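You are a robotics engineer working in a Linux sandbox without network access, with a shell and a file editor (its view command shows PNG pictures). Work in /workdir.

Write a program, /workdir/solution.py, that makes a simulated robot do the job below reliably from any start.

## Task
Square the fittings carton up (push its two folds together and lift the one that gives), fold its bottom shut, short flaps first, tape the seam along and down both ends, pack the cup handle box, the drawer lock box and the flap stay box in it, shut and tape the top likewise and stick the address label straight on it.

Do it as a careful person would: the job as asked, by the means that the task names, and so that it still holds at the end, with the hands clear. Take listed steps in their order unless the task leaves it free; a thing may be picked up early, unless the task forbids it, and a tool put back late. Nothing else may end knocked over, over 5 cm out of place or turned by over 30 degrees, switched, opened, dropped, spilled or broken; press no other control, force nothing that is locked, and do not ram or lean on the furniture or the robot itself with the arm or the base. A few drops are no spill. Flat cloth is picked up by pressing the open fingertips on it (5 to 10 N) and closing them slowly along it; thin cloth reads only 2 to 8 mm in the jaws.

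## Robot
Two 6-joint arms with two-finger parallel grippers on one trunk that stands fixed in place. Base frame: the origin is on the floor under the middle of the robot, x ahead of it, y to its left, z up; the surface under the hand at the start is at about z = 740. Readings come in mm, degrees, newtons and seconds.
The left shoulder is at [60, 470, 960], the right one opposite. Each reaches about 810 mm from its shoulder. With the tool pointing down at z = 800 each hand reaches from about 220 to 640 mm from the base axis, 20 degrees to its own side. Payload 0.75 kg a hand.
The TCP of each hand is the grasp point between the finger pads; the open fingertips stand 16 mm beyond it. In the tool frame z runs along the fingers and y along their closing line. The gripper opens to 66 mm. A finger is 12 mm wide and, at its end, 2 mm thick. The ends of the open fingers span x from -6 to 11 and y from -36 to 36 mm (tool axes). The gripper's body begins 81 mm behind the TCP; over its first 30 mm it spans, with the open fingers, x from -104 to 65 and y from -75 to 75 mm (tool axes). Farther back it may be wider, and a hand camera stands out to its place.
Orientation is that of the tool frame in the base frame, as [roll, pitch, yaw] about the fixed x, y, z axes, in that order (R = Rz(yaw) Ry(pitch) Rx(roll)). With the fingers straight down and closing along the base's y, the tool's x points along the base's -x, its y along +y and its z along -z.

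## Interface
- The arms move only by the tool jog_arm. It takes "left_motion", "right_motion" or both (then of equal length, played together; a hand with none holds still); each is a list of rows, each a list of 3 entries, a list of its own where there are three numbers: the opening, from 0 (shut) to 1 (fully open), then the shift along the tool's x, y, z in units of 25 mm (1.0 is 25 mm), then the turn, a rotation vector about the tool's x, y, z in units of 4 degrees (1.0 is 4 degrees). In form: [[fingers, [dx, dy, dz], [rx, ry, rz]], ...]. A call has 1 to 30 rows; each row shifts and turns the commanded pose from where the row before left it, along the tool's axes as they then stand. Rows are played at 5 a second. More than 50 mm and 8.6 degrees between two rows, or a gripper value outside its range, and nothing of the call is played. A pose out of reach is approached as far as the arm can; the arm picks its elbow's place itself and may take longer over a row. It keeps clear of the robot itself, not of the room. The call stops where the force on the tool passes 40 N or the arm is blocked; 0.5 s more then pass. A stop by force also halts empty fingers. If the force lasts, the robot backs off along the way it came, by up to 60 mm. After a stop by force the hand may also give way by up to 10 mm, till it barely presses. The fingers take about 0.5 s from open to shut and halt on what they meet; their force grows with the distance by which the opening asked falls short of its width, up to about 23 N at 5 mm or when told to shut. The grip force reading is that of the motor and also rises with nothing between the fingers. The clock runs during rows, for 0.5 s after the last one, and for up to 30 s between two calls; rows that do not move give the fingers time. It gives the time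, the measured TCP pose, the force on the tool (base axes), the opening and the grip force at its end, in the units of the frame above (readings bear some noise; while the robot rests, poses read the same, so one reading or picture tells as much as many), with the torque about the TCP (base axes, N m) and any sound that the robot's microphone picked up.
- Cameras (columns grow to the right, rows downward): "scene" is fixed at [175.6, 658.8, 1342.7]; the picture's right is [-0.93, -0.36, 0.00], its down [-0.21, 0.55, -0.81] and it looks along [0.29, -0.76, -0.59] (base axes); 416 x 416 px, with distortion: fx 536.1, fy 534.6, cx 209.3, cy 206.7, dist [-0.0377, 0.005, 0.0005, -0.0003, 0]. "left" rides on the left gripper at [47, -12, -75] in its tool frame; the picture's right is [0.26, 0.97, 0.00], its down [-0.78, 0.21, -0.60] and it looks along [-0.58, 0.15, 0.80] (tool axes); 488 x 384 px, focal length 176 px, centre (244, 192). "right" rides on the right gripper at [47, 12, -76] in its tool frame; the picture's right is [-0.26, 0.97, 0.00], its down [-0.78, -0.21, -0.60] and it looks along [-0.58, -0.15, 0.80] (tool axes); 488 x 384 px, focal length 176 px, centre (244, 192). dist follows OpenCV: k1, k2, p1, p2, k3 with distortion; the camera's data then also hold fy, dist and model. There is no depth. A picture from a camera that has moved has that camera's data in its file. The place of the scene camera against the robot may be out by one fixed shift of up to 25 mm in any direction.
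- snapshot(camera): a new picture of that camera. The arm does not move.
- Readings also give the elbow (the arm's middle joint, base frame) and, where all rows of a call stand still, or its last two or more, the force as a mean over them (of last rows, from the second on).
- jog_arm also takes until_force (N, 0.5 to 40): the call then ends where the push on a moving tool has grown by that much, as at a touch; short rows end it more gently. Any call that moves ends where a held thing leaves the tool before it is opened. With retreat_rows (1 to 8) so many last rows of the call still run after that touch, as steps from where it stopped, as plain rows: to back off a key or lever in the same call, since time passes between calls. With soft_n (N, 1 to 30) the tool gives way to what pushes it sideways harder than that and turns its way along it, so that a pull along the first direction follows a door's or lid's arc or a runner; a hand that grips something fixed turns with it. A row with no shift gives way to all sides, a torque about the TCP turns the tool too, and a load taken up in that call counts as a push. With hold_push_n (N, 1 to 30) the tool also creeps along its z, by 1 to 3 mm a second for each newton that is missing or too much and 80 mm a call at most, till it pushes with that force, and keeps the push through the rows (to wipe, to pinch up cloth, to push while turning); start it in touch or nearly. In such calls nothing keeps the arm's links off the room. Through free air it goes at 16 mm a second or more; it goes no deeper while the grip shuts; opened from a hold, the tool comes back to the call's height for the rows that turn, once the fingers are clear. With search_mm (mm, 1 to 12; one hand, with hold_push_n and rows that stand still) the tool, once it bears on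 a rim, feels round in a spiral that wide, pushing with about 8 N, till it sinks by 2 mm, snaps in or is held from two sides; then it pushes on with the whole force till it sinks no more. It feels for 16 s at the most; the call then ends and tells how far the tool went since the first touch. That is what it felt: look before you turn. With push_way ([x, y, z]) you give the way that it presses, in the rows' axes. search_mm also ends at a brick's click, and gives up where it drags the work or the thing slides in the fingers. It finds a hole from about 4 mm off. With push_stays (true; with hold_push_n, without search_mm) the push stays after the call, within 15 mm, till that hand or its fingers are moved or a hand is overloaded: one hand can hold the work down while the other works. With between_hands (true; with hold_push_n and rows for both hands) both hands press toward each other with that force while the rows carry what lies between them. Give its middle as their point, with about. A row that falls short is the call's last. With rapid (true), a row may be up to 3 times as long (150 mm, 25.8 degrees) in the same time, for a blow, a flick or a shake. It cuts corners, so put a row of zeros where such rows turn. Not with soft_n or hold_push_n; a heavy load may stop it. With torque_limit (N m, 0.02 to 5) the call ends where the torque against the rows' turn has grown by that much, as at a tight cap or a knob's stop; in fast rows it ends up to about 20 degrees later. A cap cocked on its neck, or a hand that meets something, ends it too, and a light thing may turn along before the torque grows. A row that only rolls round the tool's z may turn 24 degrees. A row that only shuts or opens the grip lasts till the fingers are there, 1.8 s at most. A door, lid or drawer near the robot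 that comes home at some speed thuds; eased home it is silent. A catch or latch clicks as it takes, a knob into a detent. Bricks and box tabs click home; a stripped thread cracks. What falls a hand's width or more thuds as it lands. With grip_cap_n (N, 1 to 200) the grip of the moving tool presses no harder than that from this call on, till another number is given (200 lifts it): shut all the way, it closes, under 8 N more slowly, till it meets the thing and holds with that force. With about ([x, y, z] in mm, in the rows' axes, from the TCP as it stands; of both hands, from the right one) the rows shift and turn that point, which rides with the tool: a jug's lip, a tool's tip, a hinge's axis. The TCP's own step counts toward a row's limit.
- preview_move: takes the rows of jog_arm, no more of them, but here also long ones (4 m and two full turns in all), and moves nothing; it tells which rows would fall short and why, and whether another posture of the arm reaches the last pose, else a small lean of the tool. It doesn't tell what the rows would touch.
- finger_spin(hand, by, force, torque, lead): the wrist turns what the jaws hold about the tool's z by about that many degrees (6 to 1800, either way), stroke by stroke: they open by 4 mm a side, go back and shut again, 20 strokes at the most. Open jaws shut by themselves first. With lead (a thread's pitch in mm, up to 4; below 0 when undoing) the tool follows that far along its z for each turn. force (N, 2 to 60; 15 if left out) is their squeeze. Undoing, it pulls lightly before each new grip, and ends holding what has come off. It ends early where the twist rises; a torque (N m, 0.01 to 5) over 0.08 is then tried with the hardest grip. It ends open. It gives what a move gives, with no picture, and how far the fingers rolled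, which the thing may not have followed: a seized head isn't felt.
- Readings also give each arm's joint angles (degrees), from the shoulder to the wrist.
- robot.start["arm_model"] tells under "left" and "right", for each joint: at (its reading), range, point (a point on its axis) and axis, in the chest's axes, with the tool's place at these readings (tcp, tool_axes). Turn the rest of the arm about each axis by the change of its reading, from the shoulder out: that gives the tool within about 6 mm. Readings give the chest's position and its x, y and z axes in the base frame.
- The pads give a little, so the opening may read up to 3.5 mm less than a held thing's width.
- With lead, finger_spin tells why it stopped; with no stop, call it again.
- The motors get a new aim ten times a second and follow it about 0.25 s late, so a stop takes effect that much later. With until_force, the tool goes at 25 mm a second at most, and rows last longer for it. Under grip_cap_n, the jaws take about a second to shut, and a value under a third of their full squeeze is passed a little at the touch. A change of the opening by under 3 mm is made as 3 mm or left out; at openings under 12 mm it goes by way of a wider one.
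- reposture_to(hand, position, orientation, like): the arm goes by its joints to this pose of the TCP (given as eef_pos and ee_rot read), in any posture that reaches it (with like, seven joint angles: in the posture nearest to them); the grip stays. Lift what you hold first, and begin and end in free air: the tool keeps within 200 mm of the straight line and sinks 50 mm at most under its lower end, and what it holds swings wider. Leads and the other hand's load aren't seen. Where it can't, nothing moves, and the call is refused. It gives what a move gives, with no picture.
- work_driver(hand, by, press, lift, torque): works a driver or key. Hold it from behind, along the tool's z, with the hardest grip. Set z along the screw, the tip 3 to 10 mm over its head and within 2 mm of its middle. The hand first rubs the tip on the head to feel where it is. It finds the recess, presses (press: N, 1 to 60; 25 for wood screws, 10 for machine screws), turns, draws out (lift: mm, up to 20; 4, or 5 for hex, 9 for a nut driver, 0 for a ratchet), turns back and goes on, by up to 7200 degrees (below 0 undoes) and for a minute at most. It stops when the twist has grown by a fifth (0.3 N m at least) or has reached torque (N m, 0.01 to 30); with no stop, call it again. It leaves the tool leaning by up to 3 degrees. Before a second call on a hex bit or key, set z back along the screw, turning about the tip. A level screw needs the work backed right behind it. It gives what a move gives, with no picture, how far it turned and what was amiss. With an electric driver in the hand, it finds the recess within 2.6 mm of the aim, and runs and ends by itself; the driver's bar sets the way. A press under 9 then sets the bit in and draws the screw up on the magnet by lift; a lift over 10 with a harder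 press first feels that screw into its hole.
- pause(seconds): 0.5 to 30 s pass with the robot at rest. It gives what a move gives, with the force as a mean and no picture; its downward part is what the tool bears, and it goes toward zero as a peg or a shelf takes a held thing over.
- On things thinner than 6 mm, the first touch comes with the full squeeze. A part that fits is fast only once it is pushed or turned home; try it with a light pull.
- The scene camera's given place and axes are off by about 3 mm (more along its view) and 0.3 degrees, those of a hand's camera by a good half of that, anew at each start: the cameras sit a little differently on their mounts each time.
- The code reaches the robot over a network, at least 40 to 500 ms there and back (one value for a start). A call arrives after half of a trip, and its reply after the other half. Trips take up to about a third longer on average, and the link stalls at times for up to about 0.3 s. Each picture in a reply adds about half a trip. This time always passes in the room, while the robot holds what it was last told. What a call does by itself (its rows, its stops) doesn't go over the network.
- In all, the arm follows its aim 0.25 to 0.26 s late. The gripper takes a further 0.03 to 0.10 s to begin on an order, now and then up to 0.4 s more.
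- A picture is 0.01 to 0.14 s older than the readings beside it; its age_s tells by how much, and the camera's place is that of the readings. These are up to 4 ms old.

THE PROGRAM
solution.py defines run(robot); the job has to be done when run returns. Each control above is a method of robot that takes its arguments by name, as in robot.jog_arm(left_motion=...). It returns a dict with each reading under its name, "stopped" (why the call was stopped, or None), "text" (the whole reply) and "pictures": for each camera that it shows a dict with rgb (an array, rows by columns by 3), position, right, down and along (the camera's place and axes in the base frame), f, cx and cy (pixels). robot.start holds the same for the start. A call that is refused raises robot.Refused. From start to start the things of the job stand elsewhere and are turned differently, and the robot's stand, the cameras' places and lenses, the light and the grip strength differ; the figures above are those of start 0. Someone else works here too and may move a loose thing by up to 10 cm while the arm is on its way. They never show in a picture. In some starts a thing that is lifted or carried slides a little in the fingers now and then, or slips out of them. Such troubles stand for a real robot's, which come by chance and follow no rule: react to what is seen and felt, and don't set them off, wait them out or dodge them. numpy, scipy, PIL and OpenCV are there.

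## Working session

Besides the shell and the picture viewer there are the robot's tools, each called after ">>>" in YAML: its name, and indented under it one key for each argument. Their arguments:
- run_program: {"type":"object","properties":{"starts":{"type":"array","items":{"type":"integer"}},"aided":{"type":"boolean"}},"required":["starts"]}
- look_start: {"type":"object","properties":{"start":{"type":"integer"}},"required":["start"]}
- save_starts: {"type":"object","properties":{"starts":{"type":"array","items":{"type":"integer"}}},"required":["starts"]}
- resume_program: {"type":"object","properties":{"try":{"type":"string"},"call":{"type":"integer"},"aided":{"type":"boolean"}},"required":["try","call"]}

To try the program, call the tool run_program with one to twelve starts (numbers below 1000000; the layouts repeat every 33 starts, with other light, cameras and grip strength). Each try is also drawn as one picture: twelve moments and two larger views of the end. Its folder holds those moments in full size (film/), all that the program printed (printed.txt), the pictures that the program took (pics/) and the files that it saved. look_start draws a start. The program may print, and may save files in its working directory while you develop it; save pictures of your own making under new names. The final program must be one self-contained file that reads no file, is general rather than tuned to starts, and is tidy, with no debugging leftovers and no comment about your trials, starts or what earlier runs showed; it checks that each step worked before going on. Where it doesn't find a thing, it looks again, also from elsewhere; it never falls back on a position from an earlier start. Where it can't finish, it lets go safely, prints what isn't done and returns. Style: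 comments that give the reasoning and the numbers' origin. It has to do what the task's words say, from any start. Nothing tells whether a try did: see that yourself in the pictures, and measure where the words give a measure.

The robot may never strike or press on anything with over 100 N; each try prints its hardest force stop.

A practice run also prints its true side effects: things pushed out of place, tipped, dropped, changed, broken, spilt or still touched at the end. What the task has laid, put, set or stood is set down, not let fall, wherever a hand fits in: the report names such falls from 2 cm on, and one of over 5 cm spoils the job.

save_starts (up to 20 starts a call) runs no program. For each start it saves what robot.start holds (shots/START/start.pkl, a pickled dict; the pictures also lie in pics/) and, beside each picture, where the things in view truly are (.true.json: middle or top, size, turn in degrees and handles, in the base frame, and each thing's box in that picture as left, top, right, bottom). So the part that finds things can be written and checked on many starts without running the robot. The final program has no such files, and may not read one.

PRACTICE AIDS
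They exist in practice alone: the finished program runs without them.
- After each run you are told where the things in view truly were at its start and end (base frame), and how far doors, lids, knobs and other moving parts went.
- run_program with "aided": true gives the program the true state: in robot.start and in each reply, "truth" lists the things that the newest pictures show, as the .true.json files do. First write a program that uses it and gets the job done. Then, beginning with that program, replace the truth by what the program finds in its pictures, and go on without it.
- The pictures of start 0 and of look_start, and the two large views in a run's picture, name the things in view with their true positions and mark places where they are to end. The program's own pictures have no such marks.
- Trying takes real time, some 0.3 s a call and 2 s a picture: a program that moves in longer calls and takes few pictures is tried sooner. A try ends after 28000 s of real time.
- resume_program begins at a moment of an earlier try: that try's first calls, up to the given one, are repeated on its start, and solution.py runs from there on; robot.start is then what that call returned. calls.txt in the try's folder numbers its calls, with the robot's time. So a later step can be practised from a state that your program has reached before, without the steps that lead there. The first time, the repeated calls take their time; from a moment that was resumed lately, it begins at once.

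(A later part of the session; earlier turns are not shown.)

View /workdir/tmp/a.png

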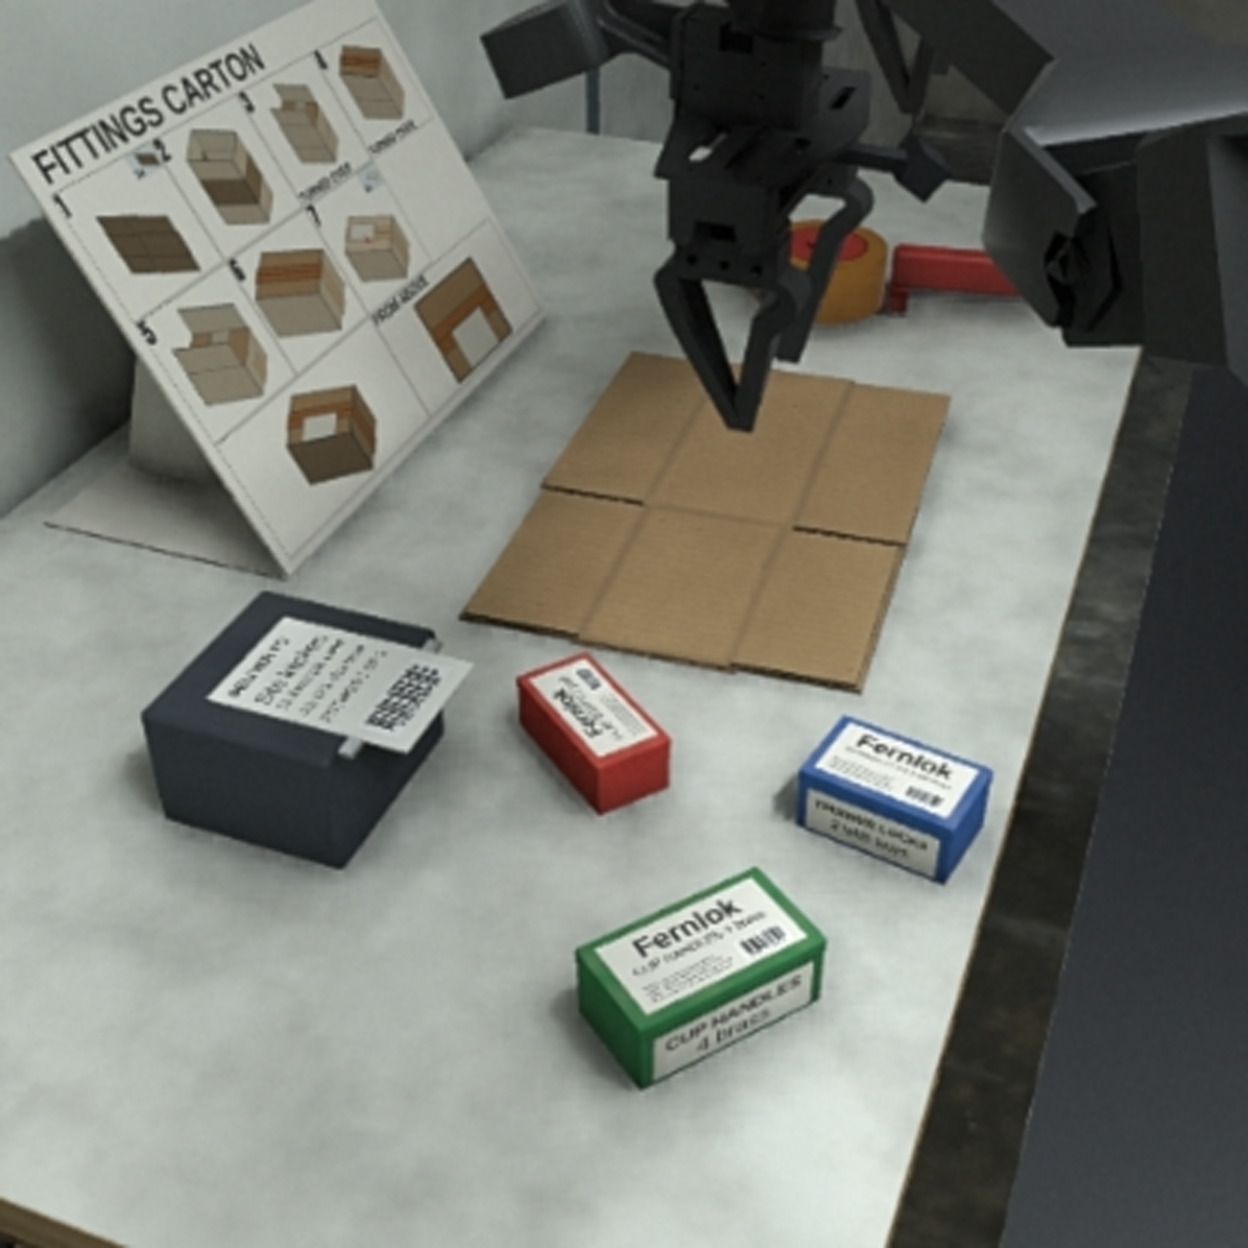

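View /workdir/tmp/b.png

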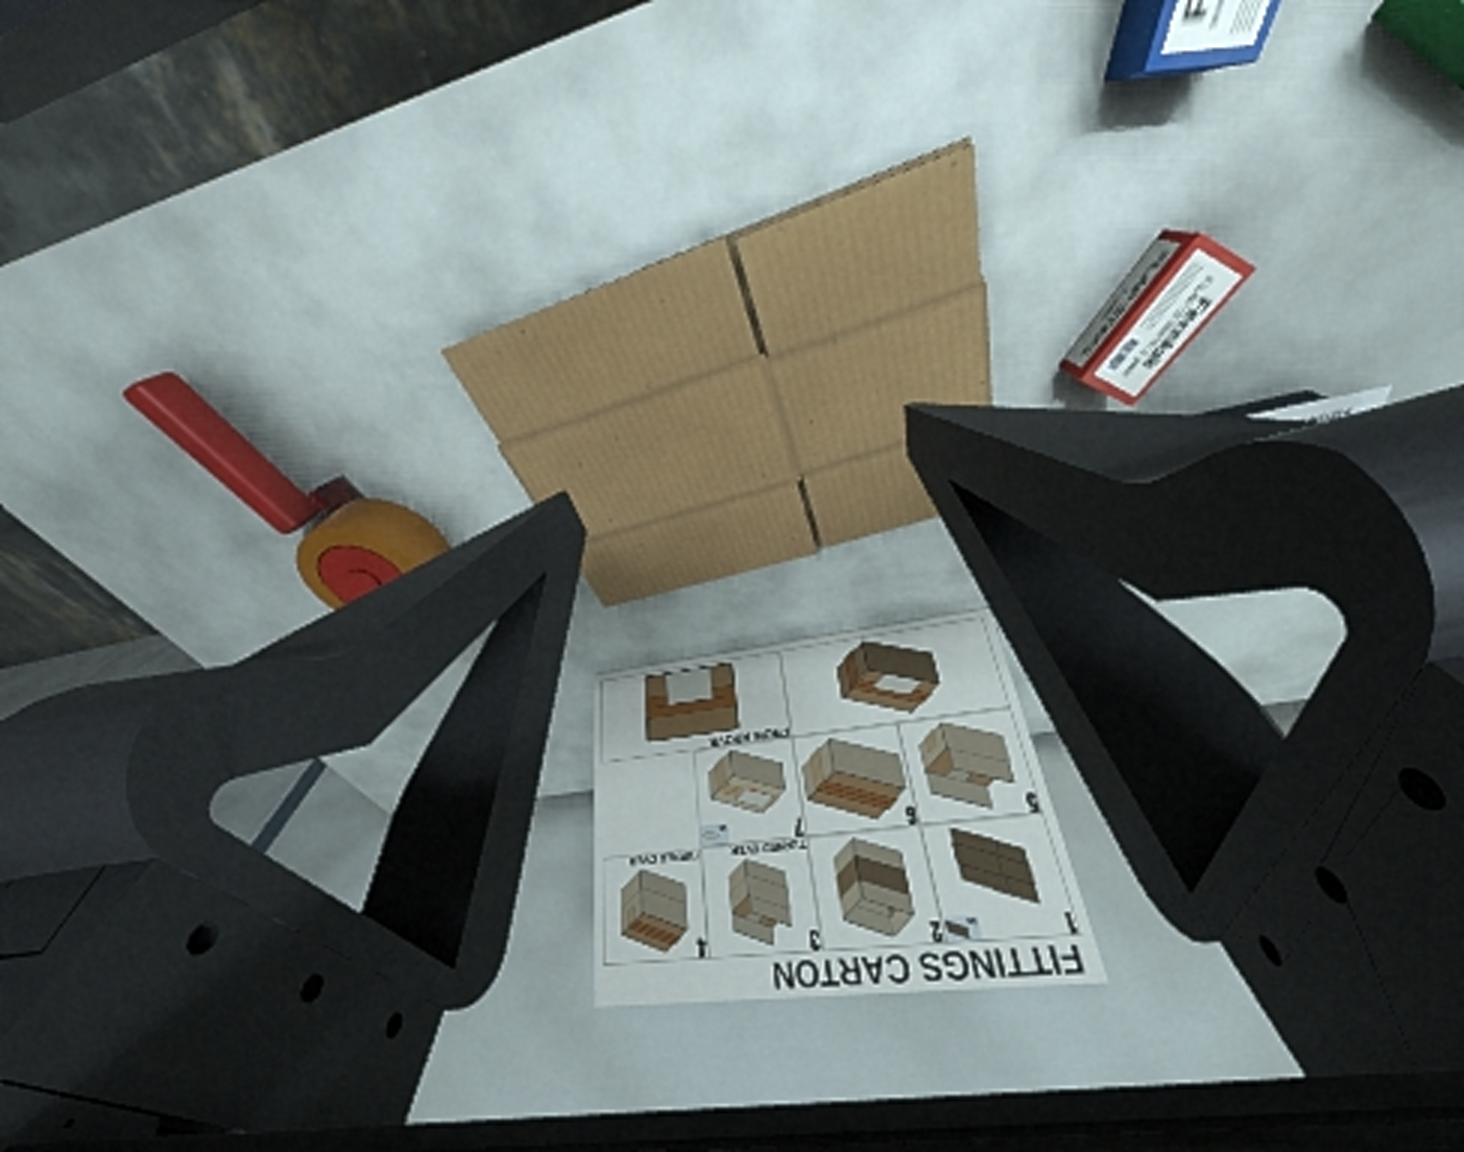

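View /workdir/tmp/c.png

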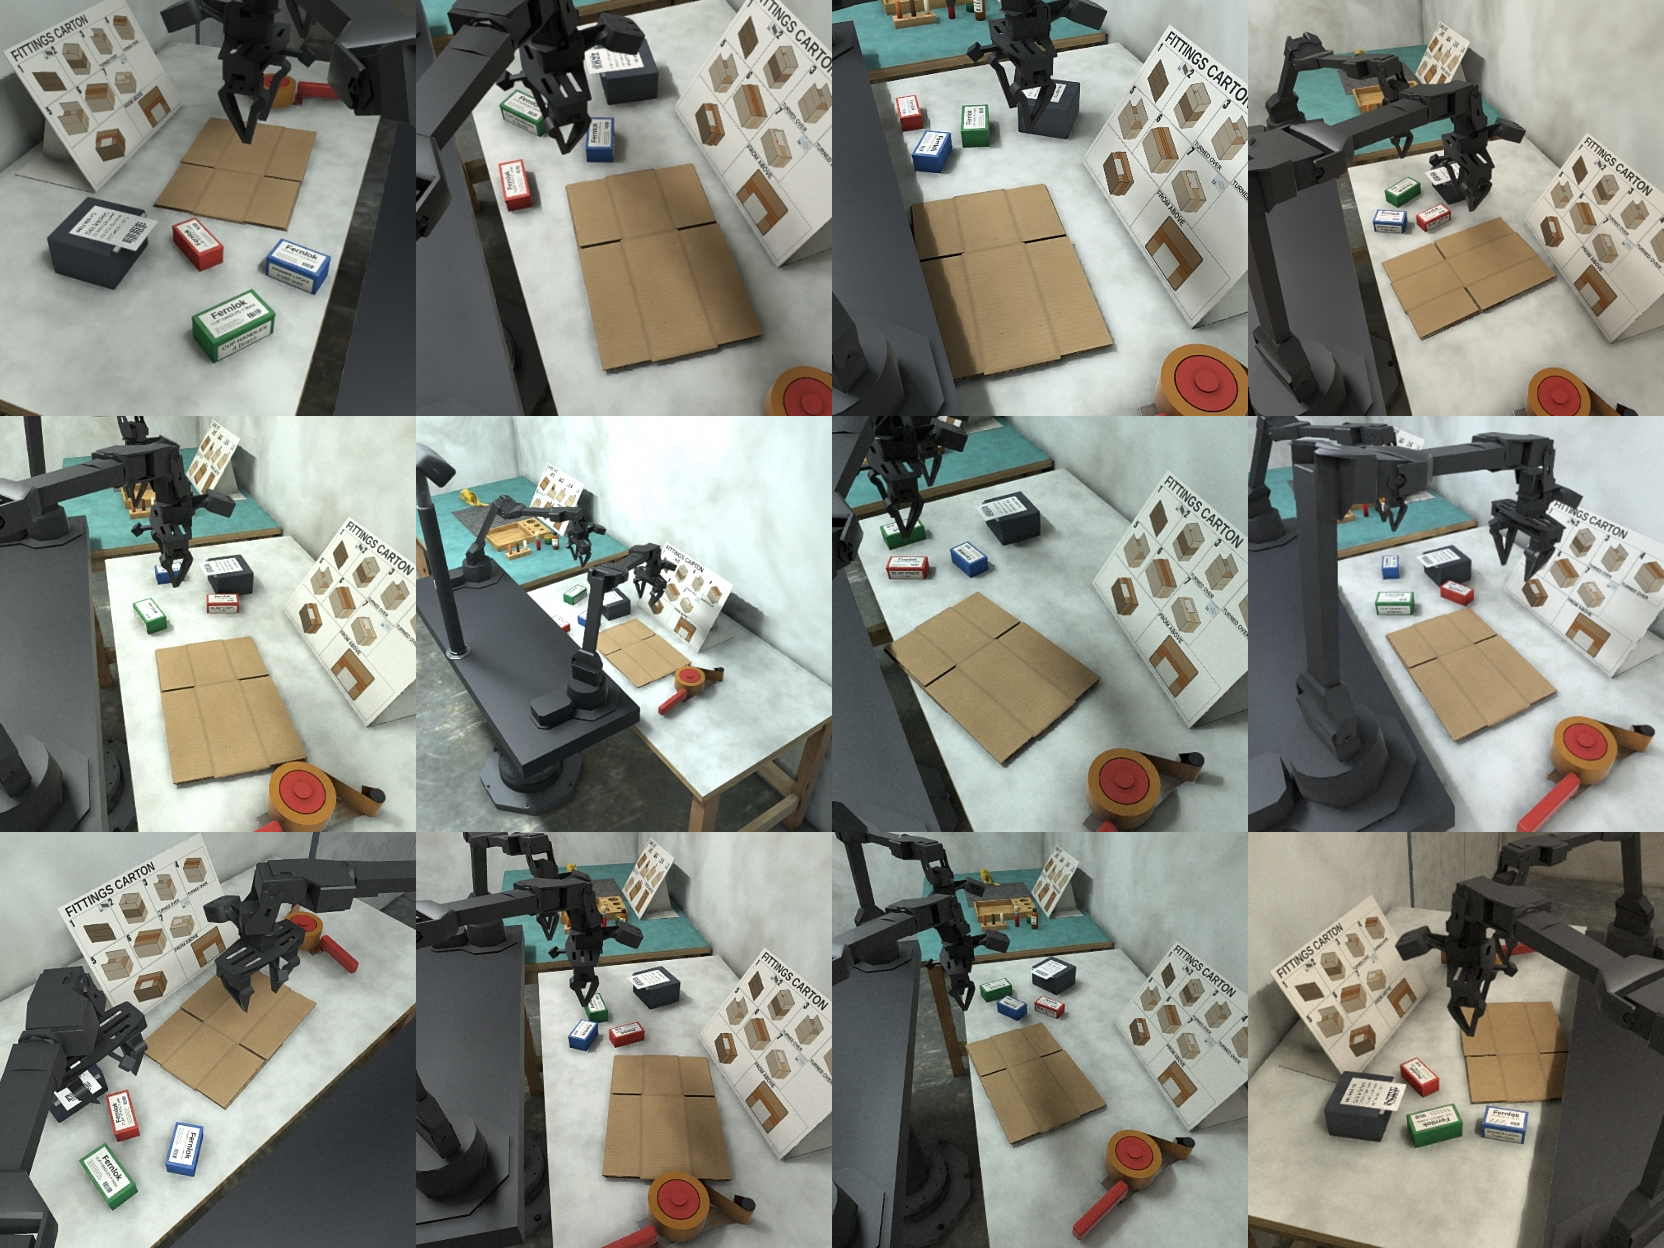

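View /workdir/tmp/d.png

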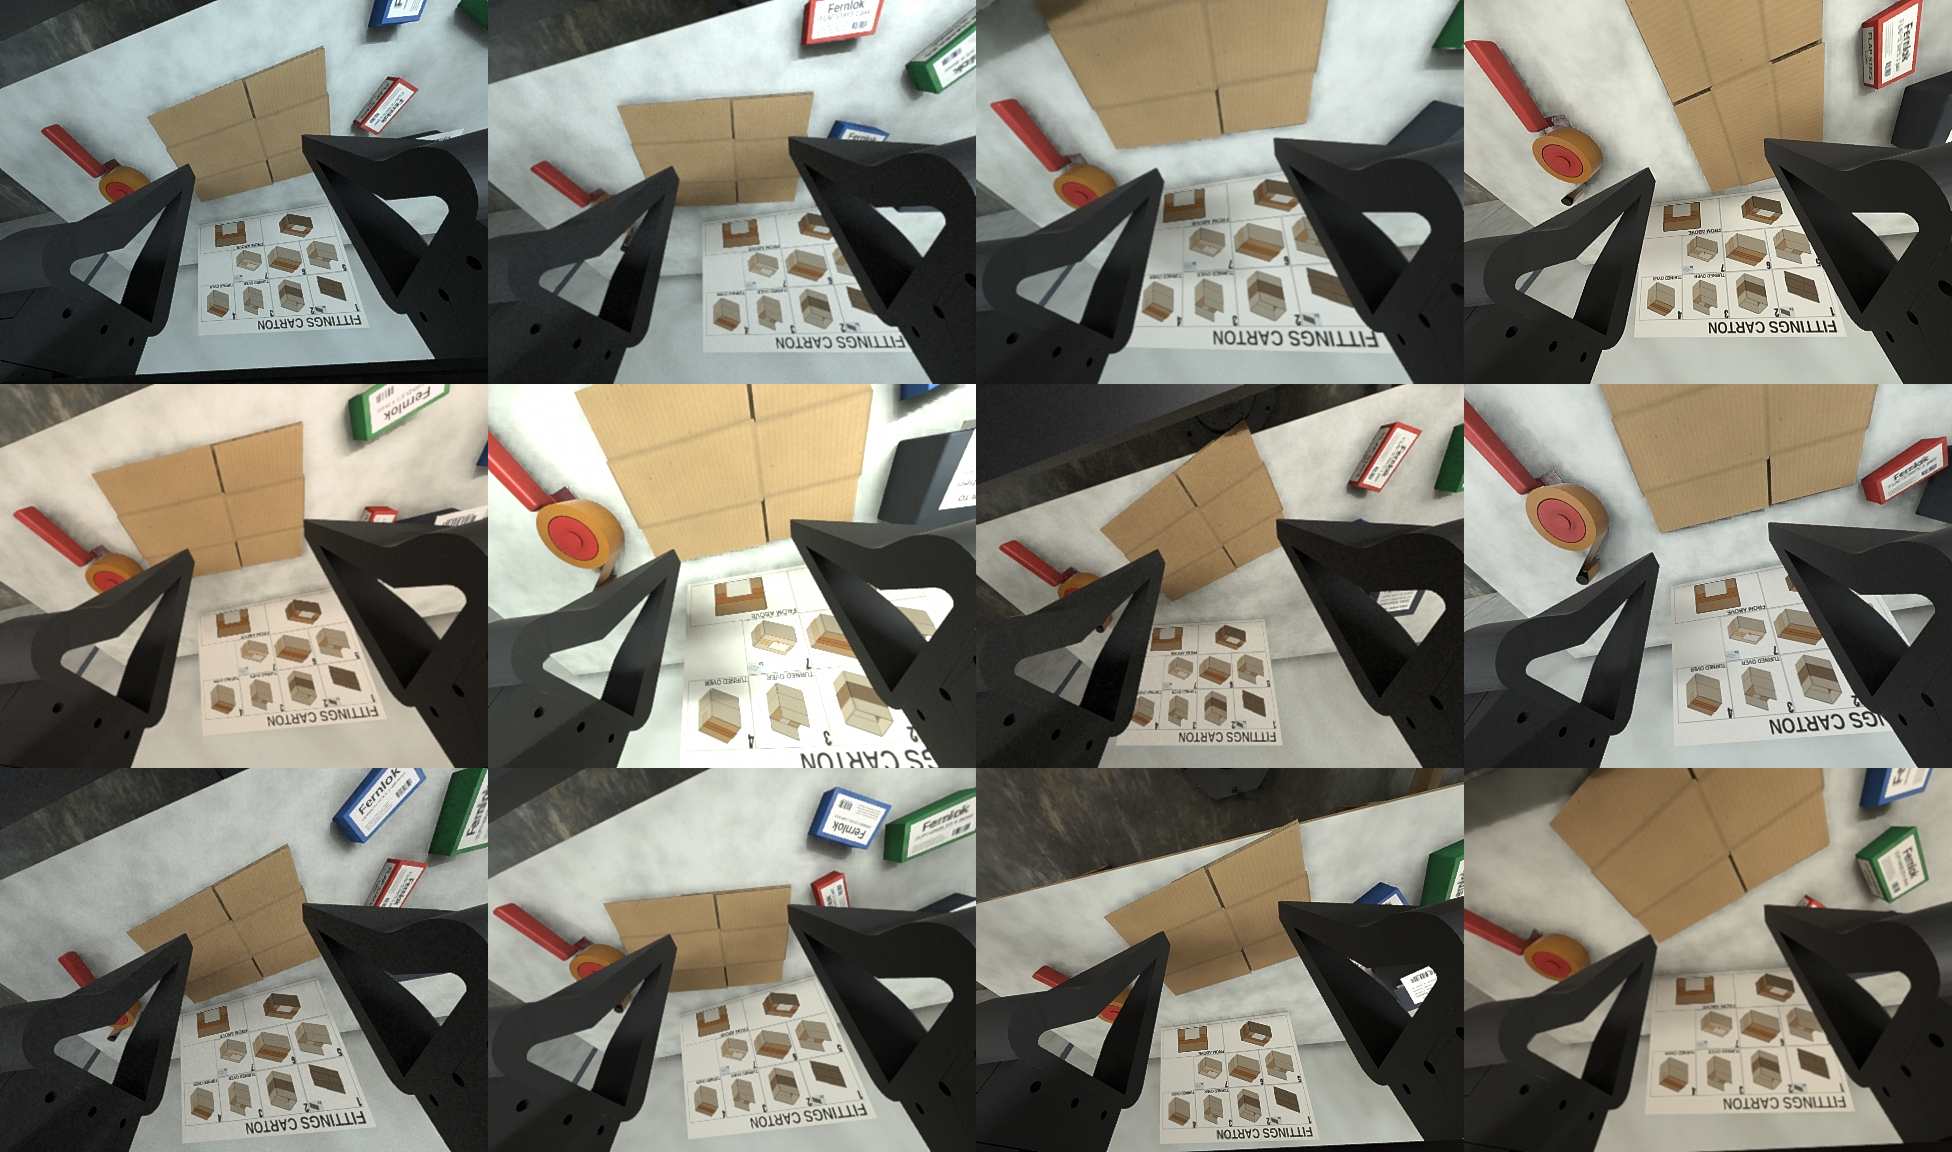

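>>> save_starts:
  starts: [20,21,22,23,24,25,26,27,28,29,30,31,32,33,34,35,36,37,38,39]

```text
shots/20: start.pkl, pics/000_scene.true.json, pics/000_right.true.json, pics/000_left.true.json
shots/21: start.pkl, pics/000_scene.true.json, pics/000_right.true.json, pics/000_left.true.json
shots/22: start.pkl, pics/000_scene.true.json, pics/000_right.true.json, pics/000_left.true.json
shots/23: start.pkl, pics/000_scene.true.json, pics/000_right.true.json, pics/000_left.true.json
shots/24: start.pkl, pics/000_scene.true.json, pics/000_right.true.json, pics/000_left.true.json
shots/25: start.pkl, pics/000_scene.true.json, pics/000_right.true.json, pics/000_left.true.json
shots/26: start.pkl, pics/000_scene.true.json, pics/000_right.true.json, pics/000_left.true.json
shots/27: start.pkl, pics/000_scene.true.json, pics/000_right.true.json, pics/000_left.true.json
shots/28: start.pkl, pics/000_scene.true.json, pics/000_right.true.json, pics/000_left.true.json
shots/29: start.pkl, pics/000_scene.true.json, pics/000_right.true.json, pics/000_left.true.json
shots/30: start.pkl, pics/000_scene.true.json, pics/000_right.true.json, pics/000_left.true.json
shots/31: start.pkl, pics/000_scene.true.json, pics/000_right.true.json, pics/000_left.true.json
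shots/32: start.pkl, pics/000_scene.true.json, pics/000_right.true.json, pics/000_left.true.json
shots/33: start.pkl, pics/000_scene.true.json, pics/000_right.true.json, pics/000_left.true.json
shots/34: start.pkl, pics/000_scene.true.json, pics/000_right.true.json, pics/000_left.true.json
shots/35: start.pkl, pics/000_scene.true.json, pics/000_right.true.json, pics/000_left.true.json
shots/36: start.pkl, pics/000_scene.true.json, pics/000_right.true.json, pics/000_left.true.json
shots/37: start.pkl, pics/000_scene.true.json, pics/000_right.true.json, pics/000_left.true.json
shots/38: start.pkl, pics/000_scene.true.json, pics/000_right.true.json, pics/000_left.true.json
shots/39: start.pkl, pics/000_scene.true.json, pics/000_right.true.json, pics/000_left.true.json
```

```bash
cd /workdir; cat > tmp/tab.py <<'E'
import json,glob,pickle
names=set()
for s in range(40):
    T={}
    for c in ['scene','right','left']:
        try:
            for t in json.load(open(f'shots/{s}/pics/000_{c}.true.json'))['things']: T[t['name']]=t
        except Exception as e: pass
    names|=set(T)
    def f(n):
        t=T.get(n)
        if not t: return '-'
        return '(%d,%d,%d)'%(t['centre'][0],t['centre'][1],t['yaw'])
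    try: d=pickle.load(open(f'shots/{s}/start.pkl','rb'))
    except: continue
    print(s,T['fittings carton']['foot_top_z'][0],T['fittings carton']['size'],'C',f('fittings carton'),'g',f('cup handle box'),'b',f('drawer lock box'),'r',f('flap stay box'),'F',f('label feeder'),'gun',[ (n,f(n)) for n in T if 'gun' in n or 'tape' in n or 'disp' in n], d['chest position'][2],d['pictures']['scene']['position'].round(), d['pictures']['scene']['rgb'].shape[0],round(d['pictures']['scene']['f']))
print(names)
E
sleep 20; python3 tmp/tab.py
```

```text
0 740.0 [220.0, 101.0, 4.0] C (453,-187,-86) g (332,166,-127) b (278,15,169) r (446,18,-38) F (581,90,-90) gun [] 960.2 [ 176.  659. 1343.] 416 536Traceback (most recent call last):
  File "/workdir/tmp/tab.py", line 16, in <module>
    print(s,T['fittings carton']['foot_top_z'][0],T['fittings carton']['size'],'C',f('fittings carton'),'g',f('cup handle box'),'b',f('drawer lock box'),'r',f('flap stay box'),'F',f('label feeder'),'gun',[ (n,f(n)) for n in T if 'gun' in n or 'tape' in n or 'disp' in n], d['chest position'][2],d['pictures']['scene']['position'].round(), d['pictures']['scene']['rgb'].shape[0],round(d['pictures']['scene']['f']))
            ~^^^^^^^^^^^^^^^^^^^
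KeyError: 'fittings carton'
```

```bash
cd /workdir; cat > tmp/tab.py <<'E'
import json,glob,pickle
names=set()
for s in range(40):
    T={}
    for c in ['scene','right','left']:
        try:
            for t in json.load(open(f'shots/{s}/pics/000_{c}.true.json'))['things']: T[t['name']]=t
        except Exception as e: pass
    names|=set(T)
    def f(n):
        t=T.get(n)
        if not t: return '-'
        return '(%d,%d,%d)'%(t['centre'][0],t['centre'][1],t['yaw'])
    try: d=pickle.load(open(f'shots/{s}/start.pkl','rb'))
    except: continue
    cn=[n for n in T if n.endswith('carton')]
    c=cn[0] if cn else None
    print(s,c,T[c]['foot_top_z'][0] if c else '',T[c]['size'] if c else '','C',f(c),'g',f('cup handle box'),'b',f('drawer lock box'),'r',f('flap stay box'),'F',f('label feeder'),[ (n,f(n)) for n in T if 'gun' in n or 'tape' in n or 'disp' in n], d['chest position'][2],d['pictures']['scene']['position'].round(), d['pictures']['scene']['rgb'].shape[0],round(d['pictures']['scene']['f']))
print(names)
E
python3 tmp/tab.py
```

```text
0 fittings carton 740.0 [220.0, 101.0, 4.0] C (453,-187,-86) g (332,166,-127) b (278,15,169) r (446,18,-38) F (581,90,-90) [] 960.2 [ 176.  659. 1343.] 416 536
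1 None   C - g (330,188,-53) b (445,65,69) r (261,13,85) F - [] 960.0 [ 250. -618. 1536.] 416 527
2 fittings carton 740.0 [220.0, 101.0, 4.0] C (302,-195,-97) g (366,113,74) b (261,54,-120) r (244,220,-93) F - [] 960.0 [ 166. -804. 1371.] 416 511
3 None   C - g (366,132,-150) b (298,8,-26) r (419,-15,17) F (526,109,-82) [('red tape gun', '(429,-599,-7)')] 959.9 [ 193. -804. 1471.] 416 375
4 fittings carton 740.0 [220.0, 101.0, 4.0] C (434,-210,-94) g (322,28,-75) b (415,233,179) r (530,33,-15) F - [] 960.1 [ 267. -817. 1400.] 416 383
5 fittings carton 740.0 [220.0, 101.0, 4.0] C (405,-193,-90) g (393,197,21) b (341,-8,105) r (228,40,-82) F (476,20,-95) [] 959.9 [ -568. -1588.  2082.] 416 536
6 fittings carton 740.0 [220.0, 101.0, 4.0] C (346,-68,-73) g (344,364,-178) b (455,175,102) r (314,217,-29) F (612,270,-91) [] 960.0 [ 178. -706. 1456.] 416 465
7 fittings carton 740.0 [220.0, 101.0, 4.0] C (380,-205,-90) g (323,0,-30) b (388,201,68) r (501,-35,116) F (531,90,-90) [] 960.1 [  61. -796. 1354.] 416 365
8 fittings carton 740.0 [220.0, 101.0, 4.0] C (465,-109,-81) g (361,233,177) b (307,97,126) r (446,141,-24) F (575,183,-91) [] 960.0 [  13.  296. 1551.] 416 441
9 None   C - g (390,71,95) b (340,-53,-121) r (460,-72,-169) F (594,127,-75) [] 959.9 [ 293. -899. 1444.] 416 385
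10 None   C - g (440,275,-164) b (477,159,131) r (598,137,-45) F - [] 960.1 [ 359. -736. 1414.] 416 335
11 fittings carton 740.0 [220.0, 101.0, 4.0] C (279,-34,-72) g (418,203,33) b (281,166,-178) r (491,68,-40) F (569,201,-86) [] 960.1 [ 193.  904. 1565.] 416 536
12 None   C - g (552,265,-11) b (323,107,178) r (452,38,87) F (661,81,-114) [] 960.1 [-116. -933. 2161.] 416 536
13 fittings carton 740.0 [220.0, 101.0, 4.0] C (480,-105,-90) g (368,249,-23) b (342,81,-48) r (510,95,3) F (631,190,-90) [] 960.1 [ 162. -705. 1346.] 416 366
14 None   C - g (414,154,162) b (328,-3,177) r (482,-8,162) F (647,57,-98) [('red tape gun', '(457,-590,10)')] 960.2 [ -76.  704. 2135.] 416 536
15 fittings carton 740.0 [220.0, 101.0, 4.0] C (568,-291,-86) g (284,47,-84) b (524,-33,-27) r (406,-111,-167) F (473,94,-98) [('red tape gun', '(416,-633,21)')] 959.9 [ -96.  207. 1609.] 416 448
16 fittings carton 740.0 [220.0, 101.0, 4.0] C (338,-170,-72) g (438,147,25) b (401,29,-88) r (557,-61,-155) F (624,91,-76) [('red tape gun', '(427,-588,14)')] 960.1 [-109.  353. 1498.] 416 399
17 fittings carton 740.0 [220.0, 101.0, 4.0] C (469,-212,-84) g (355,75,-61) b (402,218,18) r (406,-50,-16) F (490,79,-77) [] 959.8 [  22. -732. 1331.] 416 459
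18 fittings carton 740.0 [220.0, 101.0, 4.0] C (387,-243,-75) g (370,116,-81) b (334,-8,155) r (490,-24,-139) F - [] 960.0 [ -137. -1344.  1845.] 416 536
19 None   C - g (286,41,112) b (401,3,-12) r (524,20,-176) F - [('red tape gun', '(513,-568,14)')] 960.1 [-340.  843. 1893.] 416 494
20 fittings carton 740.0 [220.0, 101.0, 4.0] C (503,-171,-96) g (374,92,55) b (340,-79,1) r (566,229,-92) F (534,94,-87) [('red tape gun', '(499,-525,12)')] 960.2 [ 184.  630. 1367.] 416 536
21 fittings carton 740.0 [220.0, 101.0, 4.0] C (461,-251,-87) g (518,-74,162) b (328,165,32) r (279,-36,8) F (541,51,-87) [] 960.0 [  79. -798. 1405.] 416 471
22 fittings carton 740.0 [220.0, 101.0, 4.0] C (368,-184,-86) g (527,257,59) b (317,35,43) r (353,280,11) F (486,52,-91) [] 960.1 [ 240.  861. 1666.] 416 536
23 fittings carton 740.0 [220.0, 101.0, 4.0] C (341,-246,-68) g (330,28,111) b (354,205,135) r (526,-57,-97) F (491,111,-79) [] 960.1 [  92. -732. 1483.] 416 518
24 None   C - g (293,301,-135) b (265,155,146) r (395,104,-84) F (534,141,-95) [('red tape gun', '(472,-522,13)')] 960.2 [-169.   87. 2042.] 416 536
25 fittings carton 740.0 [220.0, 101.0, 4.0] C (487,-102,-98) g (355,371,85) b (350,166,48) r (506,83,-3) F (724,192,-90) [] 960.1 [  89.  439. 1663.] 416 406
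26 fittings carton 740.0 [220.0, 101.0, 4.0] C (442,-171,-101) g (363,191,-86) b (253,61,-75) r (379,70,-146) F (498,212,-110) [] 960.0 [-114.  448. 1490.] 416 449
27 fittings carton 740.0 [220.0, 101.0, 4.0] C (380,-155,-90) g (277,168,119) b (398,225,-78) r (404,70,-167) F (531,140,-90) [] 959.9 [   4.  284. 1612.] 416 420
28 fittings carton 740.0 [220.0, 101.0, 4.0] C (340,-164,-72) g (301,233,107) b (361,8,176) r (536,-19,-111) F (491,163,-92) [] 960.1 [  93. -815. 1400.] 416 328
29 None   C - g (353,236,88) b (356,62,-110) r (569,4,168) F (648,172,-72) [] 960.1 [ 186. -616. 1654.] 416 318
30 fittings carton 740.0 [220.0, 101.0, 4.0] C (380,-155,-90) g (278,141,-115) b (369,248,-100) r (473,21,179) F (531,140,-90) [] 960.1 [ 138. -698. 1461.] 416 510
31 fittings carton 740.0 [220.0, 101.0, 4.0] C (400,-307,-113) g (276,46,-3) b (336,155,129) r (472,-101,-30) F (511,59,-64) [] 959.8 [ 156. -948. 1414.] 416 395
32 fittings carton 740.0 [220.0, 101.0, 4.0] C (408,-115,-73) g (443,323,175) b (297,88,-71) r (397,94,-91) F (534,190,-61) [] 960.0 [ 128. -772. 1871.] 416 483
33 fittings carton 740.0 [220.0, 101.0, 4.0] C (453,-187,-86) g (332,166,-127) b (278,15,169) r (446,18,-38) F (581,90,-90) [] 960.1 [ -218. -1048.  1518.] 416 458
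34 fittings carton 740.0 [220.0, 101.0, 4.0] C (460,-133,-98) g (330,188,-53) b (445,65,69) r (261,13,85) F (556,223,-99) [] 960.0 [ -374. -1490.  2242.] 416 536
35 fittings carton 740.0 [220.0, 101.0, 4.0] C (302,-195,-97) g (366,113,74) b (261,54,-120) r (244,221,-93) F (527,104,-126) [] 959.9 [ -45.  334. 1562.] 416 440
36 fittings carton 740.0 [220.0, 101.0, 4.0] C (366,-233,8) g (366,132,-150) b (298,8,-26) r (419,-15,17) F (526,109,-82) [] 960.1 [  37. -841. 1343.] 416 335
37 None   C - g (322,28,-75) b (415,233,179) r (530,33,-15) F - [('red tape gun', '(454,-566,10)')] 960.1 [    6. -1013.  1637.] 416 489
38 fittings carton 740.0 [220.0, 101.0, 4.0] C (405,-193,-90) g (394,197,21) b (341,-8,105) r (228,40,-82) F (476,20,-95) [] 960.2 [ -21.  258. 1585.] 416 492
39 None   C - g (344,364,-178) b (455,175,102) r (314,217,-29) F (612,270,-91) [] 959.9 [-316. -632. 1768.] 416 524
{'fittings carton', 'drawer lock box', 'fittings carton back top flap', 'leaflet', 'label feeder', 'fittings carton right bottom flap', 'cup handle box', 'red tape gun', 'fittings carton inside', 'fittings carton right wall', 'fittings carton right top flap', 'fittings carton front bottom flap', 'fittings carton back bottom flap', 'address label', 'flap stay box', 'fittings carton left top flap', 'fittings carton front top flap', 'fittings carton left wall', 'fittings carton left bottom flap', 'fittings carton back wall'}
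```

```bash
cd /workdir; cat > tmp/tab2.py <<'E'
import json,glob,pickle,numpy as np
for s in range(40):
    T={}
    for c in ['scene','right','left']:
        for t in json.load(open(f'shots/{s}/pics/000_{c}.true.json'))['things']: T[t['name']]=t
    for n in ['leaflet','red tape gun']:
        if n in T: print(s,{k:v for k,v in T[n].items()})
for s in range(33):
    T={}
    for c in ['scene','right','left']:
        for t in json.load(open(f'shots/{s}/pics/000_{c}.true.json'))['things']: T[t['name']]=t
    w=T.get('fittings carton back wall'); l=T.get('fittings carton left wall')
    if w and l:
        ax=np.array(w['axis']); 
        p=np.array(w['pivot']); c=np.array(w['centre']); u=(c-p); u[2]=0; u/=np.linalg.norm(u)
        print(s,'mid',(p+u*185).round(),'dir',round(np.degrees(np.arctan2(u[1],u[0]))),w['now'],l['now'])
E
python3 tmp/tab2.py
python3 -c "
import cv2,numpy as np
ims=[cv2.resize(cv2.imread(f'shots/{s}/pics/000_scene.png'),None,fx=2,fy=2,interpolation=cv2.INTER_CUBIC) for s in (5,19,34,24)]
cv2.imwrite('tmp/a.png',np.vstack([np.hstack(ims[:2]),np.hstack(ims[2:])]))
"
```

```text
3 {'name': 'leaflet', 'centre': [753.0, -315.0, 873.0], 'size': [420.0, 193.0, 265.0], 'yaw': -92.0, 'tilt': 0, 'foot_top_z': [740.0, 1005.0], 'box': [11, 212, 173, 365]}
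3 {'name': 'red tape gun', 'centre': [429.0, -599.0, 769.0], 'size': [307.0, 125.0, 58.0], 'yaw': -7.0, 'tilt': 0, 'foot_top_z': [740.0, 798.0], 'handles': [[334.0, -604.0, 769.0]]}
5 {'name': 'leaflet', 'centre': [689.0, -204.0, 873.0], 'size': [420.0, 193.0, 265.0], 'yaw': -91.0, 'tilt': 0, 'foot_top_z': [740.0, 1005.0], 'box': [69, 195, 211, 347]}
11 {'name': 'leaflet', 'centre': [704.0, -101.0, 873.0], 'size': [420.0, 193.0, 265.0], 'yaw': -98.0, 'tilt': 0, 'foot_top_z': [740.0, 1005.0], 'box': [39, 191, 175, 318]}
14 {'name': 'leaflet', 'centre': [777.0, -344.0, 873.0], 'size': [420.0, 193.0, 265.0], 'yaw': -98.0, 'tilt': 0, 'foot_top_z': [740.0, 1005.0], 'box': [40, 209, 89, 253]}
14 {'name': 'red tape gun', 'centre': [457.0, -590.0, 769.0], 'size': [307.0, 125.0, 58.0], 'yaw': 10.0, 'tilt': 0, 'foot_top_z': [740.0, 798.0], 'handles': [[368.0, -624.0, 769.0]]}
15 {'name': 'red tape gun', 'centre': [416.0, -633.0, 769.0], 'size': [307.0, 125.0, 58.0], 'yaw': 21.0, 'tilt': 0, 'foot_top_z': [740.0, 798.0], 'handles': [[334.0, -682.0, 769.0]]}
16 {'name': 'red tape gun', 'centre': [427.0, -588.0, 769.0], 'size': [307.0, 125.0, 58.0], 'yaw': 14.0, 'tilt': 0, 'foot_top_z': [740.0, 798.0], 'handles': [[341.0, -627.0, 769.0]]}
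19 {'name': 'leaflet', 'centre': [727.0, -219.0, 873.0], 'size': [420.0, 193.0, 265.0], 'yaw': -86.0, 'tilt': 0, 'foot_top_z': [740.0, 1005.0]}
19 {'name': 'red tape gun', 'centre': [513.0, -568.0, 769.0], 'size': [307.0, 125.0, 58.0], 'yaw': 14.0, 'tilt': 0, 'foot_top_z': [740.0, 798.0], 'handles': [[426.0, -606.0, 769.0]]}
20 {'name': 'red tape gun', 'centre': [499.0, -525.0, 769.0], 'size': [307.0, 125.0, 58.0], 'yaw': 12.0, 'tilt': 0, 'foot_top_z': [740.0, 798.0], 'handles': [[411.0, -561.0, 769.0]]}
24 {'name': 'leaflet', 'centre': [635.0, -175.0, 873.0], 'size': [420.0, 193.0, 265.0], 'yaw': -88.0, 'tilt': 0, 'foot_top_z': [740.0, 1005.0], 'box': [45, 180, 182, 353]}
24 {'name': 'red tape gun', 'centre': [472.0, -522.0, 769.0], 'size': [307.0, 125.0, 58.0], 'yaw': 13.0, 'tilt': 0, 'foot_top_z': [740.0, 798.0], 'handles': [[385.0, -561.0, 769.0]]}
26 {'name': 'leaflet', 'centre': [709.0, -117.0, 873.0], 'size': [420.0, 193.0, 265.0], 'yaw': -83.0, 'tilt': 0, 'foot_top_z': [740.0, 1005.0], 'box': [43, 196, 182, 382]}
27 {'name': 'leaflet', 'centre': [739.0, -230.0, 873.0], 'size': [420.0, 193.0, 265.0], 'yaw': -90.0, 'tilt': 0, 'foot_top_z': [740.0, 1005.0], 'box': [17, 202, 162, 347]}
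34 {'name': 'leaflet', 'centre': [726.0, -93.0, 873.0], 'size': [420.0, 193.0, 265.0], 'yaw': -89.0, 'tilt': 0, 'foot_top_z': [740.0, 1005.0], 'box': [18, 193, 203, 356]}
35 {'name': 'leaflet', 'centre': [621.0, -274.0, 873.0], 'size': [420.0, 193.0, 265.0], 'yaw': -93.0, 'tilt': 0, 'foot_top_z': [740.0, 1005.0], 'box': [26, 219, 95, 345]}
36 {'name': 'leaflet', 'centre': [753.0, -315.0, 873.0], 'size': [420.0, 193.0, 265.0], 'yaw': -92.0, 'tilt': 0, 'foot_top_z': [740.0, 1005.0], 'box': [40, 210, 165, 359]}
37 {'name': 'red tape gun', 'centre': [454.0, -566.0, 769.0], 'size': [307.0, 125.0, 58.0], 'yaw': 10.0, 'tilt': 0, 'foot_top_z': [740.0, 798.0], 'handles': [[365.0, -599.0, 769.0]]}
38 {'name': 'leaflet', 'centre': [689.0, -205.0, 873.0], 'size': [420.0, 193.0, 265.0], 'yaw': -91.0, 'tilt': 0, 'foot_top_z': [740.0, 1005.0], 'box': [13, 199, 201, 375]}
0 mid [ 458. -261.  749.] dir 94 178.0 2.0
1 mid [ 450. -207.  749.] dir 82 178.0 2.0
2 mid [ 294. -270.  749.] dir 83 178.0 2.0
3 mid [ 441. -222.  749.] dir -172 178.0 2.0
4 mid [ 429. -284.  749.] dir 86 178.0 2.0
5 mid [ 405. -268.  749.] dir 89 178.0 2.0
6 mid [ 367. -140.  749.] dir 107 178.0 2.0
7 mid [ 380. -280.  749.] dir 90 178.0 2.0
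8 mid [ 476. -183.  749.] dir 99 178.0 2.0
9 mid [ 491. -344.  749.] dir 76 178.0 2.0
10 mid [ 474. -125.  749.] dir 102 178.0 2.0
11 mid [ 302. -106.  749.] dir 109 178.0 2.0
12 mid [ 412. -243.  749.] dir 64 178.0 2.0
13 mid [ 480. -180.  749.] dir 90 178.0 2.0
14 mid [ 538. -266.  749.] dir 86 178.0 2.0
15 mid [ 573. -365.  749.] dir 94 178.0 2.0
16 mid [ 361. -241.  749.] dir 108 178.0 2.0
17 mid [ 477. -287.  749.] dir 96 178.0 2.0
18 mid [ 406. -315.  749.] dir 105 178.0 2.0
19 mid [ 388. -276.  749.] dir 62 178.0 2.0
20 mid [ 494. -246.  749.] dir 84 178.0 2.0
21 mid [ 465. -325.  749.] dir 93 178.0 2.0
22 mid [ 375. -258.  749.] dir 94 178.0 2.0
23 mid [ 369. -315.  749.] dir 113 178.0 2.0
24 mid [ 261. -241.  749.] dir 104 178.0 2.0
25 mid [ 477. -177.  749.] dir 82 178.0 2.0
26 mid [ 427. -244.  749.] dir 79 178.0 2.0
27 mid [ 380. -230.  749.] dir 90 178.0 2.0
28 mid [ 365. -235.  749.] dir 108 178.0 2.0
29 mid [ 446. -261.  749.] dir 47 178.0 2.0
30 mid [ 380. -230.  749.] dir 90 178.0 2.0
31 mid [ 371. -376.  749.] dir 67 178.0 2.0
32 mid [ 431. -187.  749.] dir 107 178.0 2.0
```

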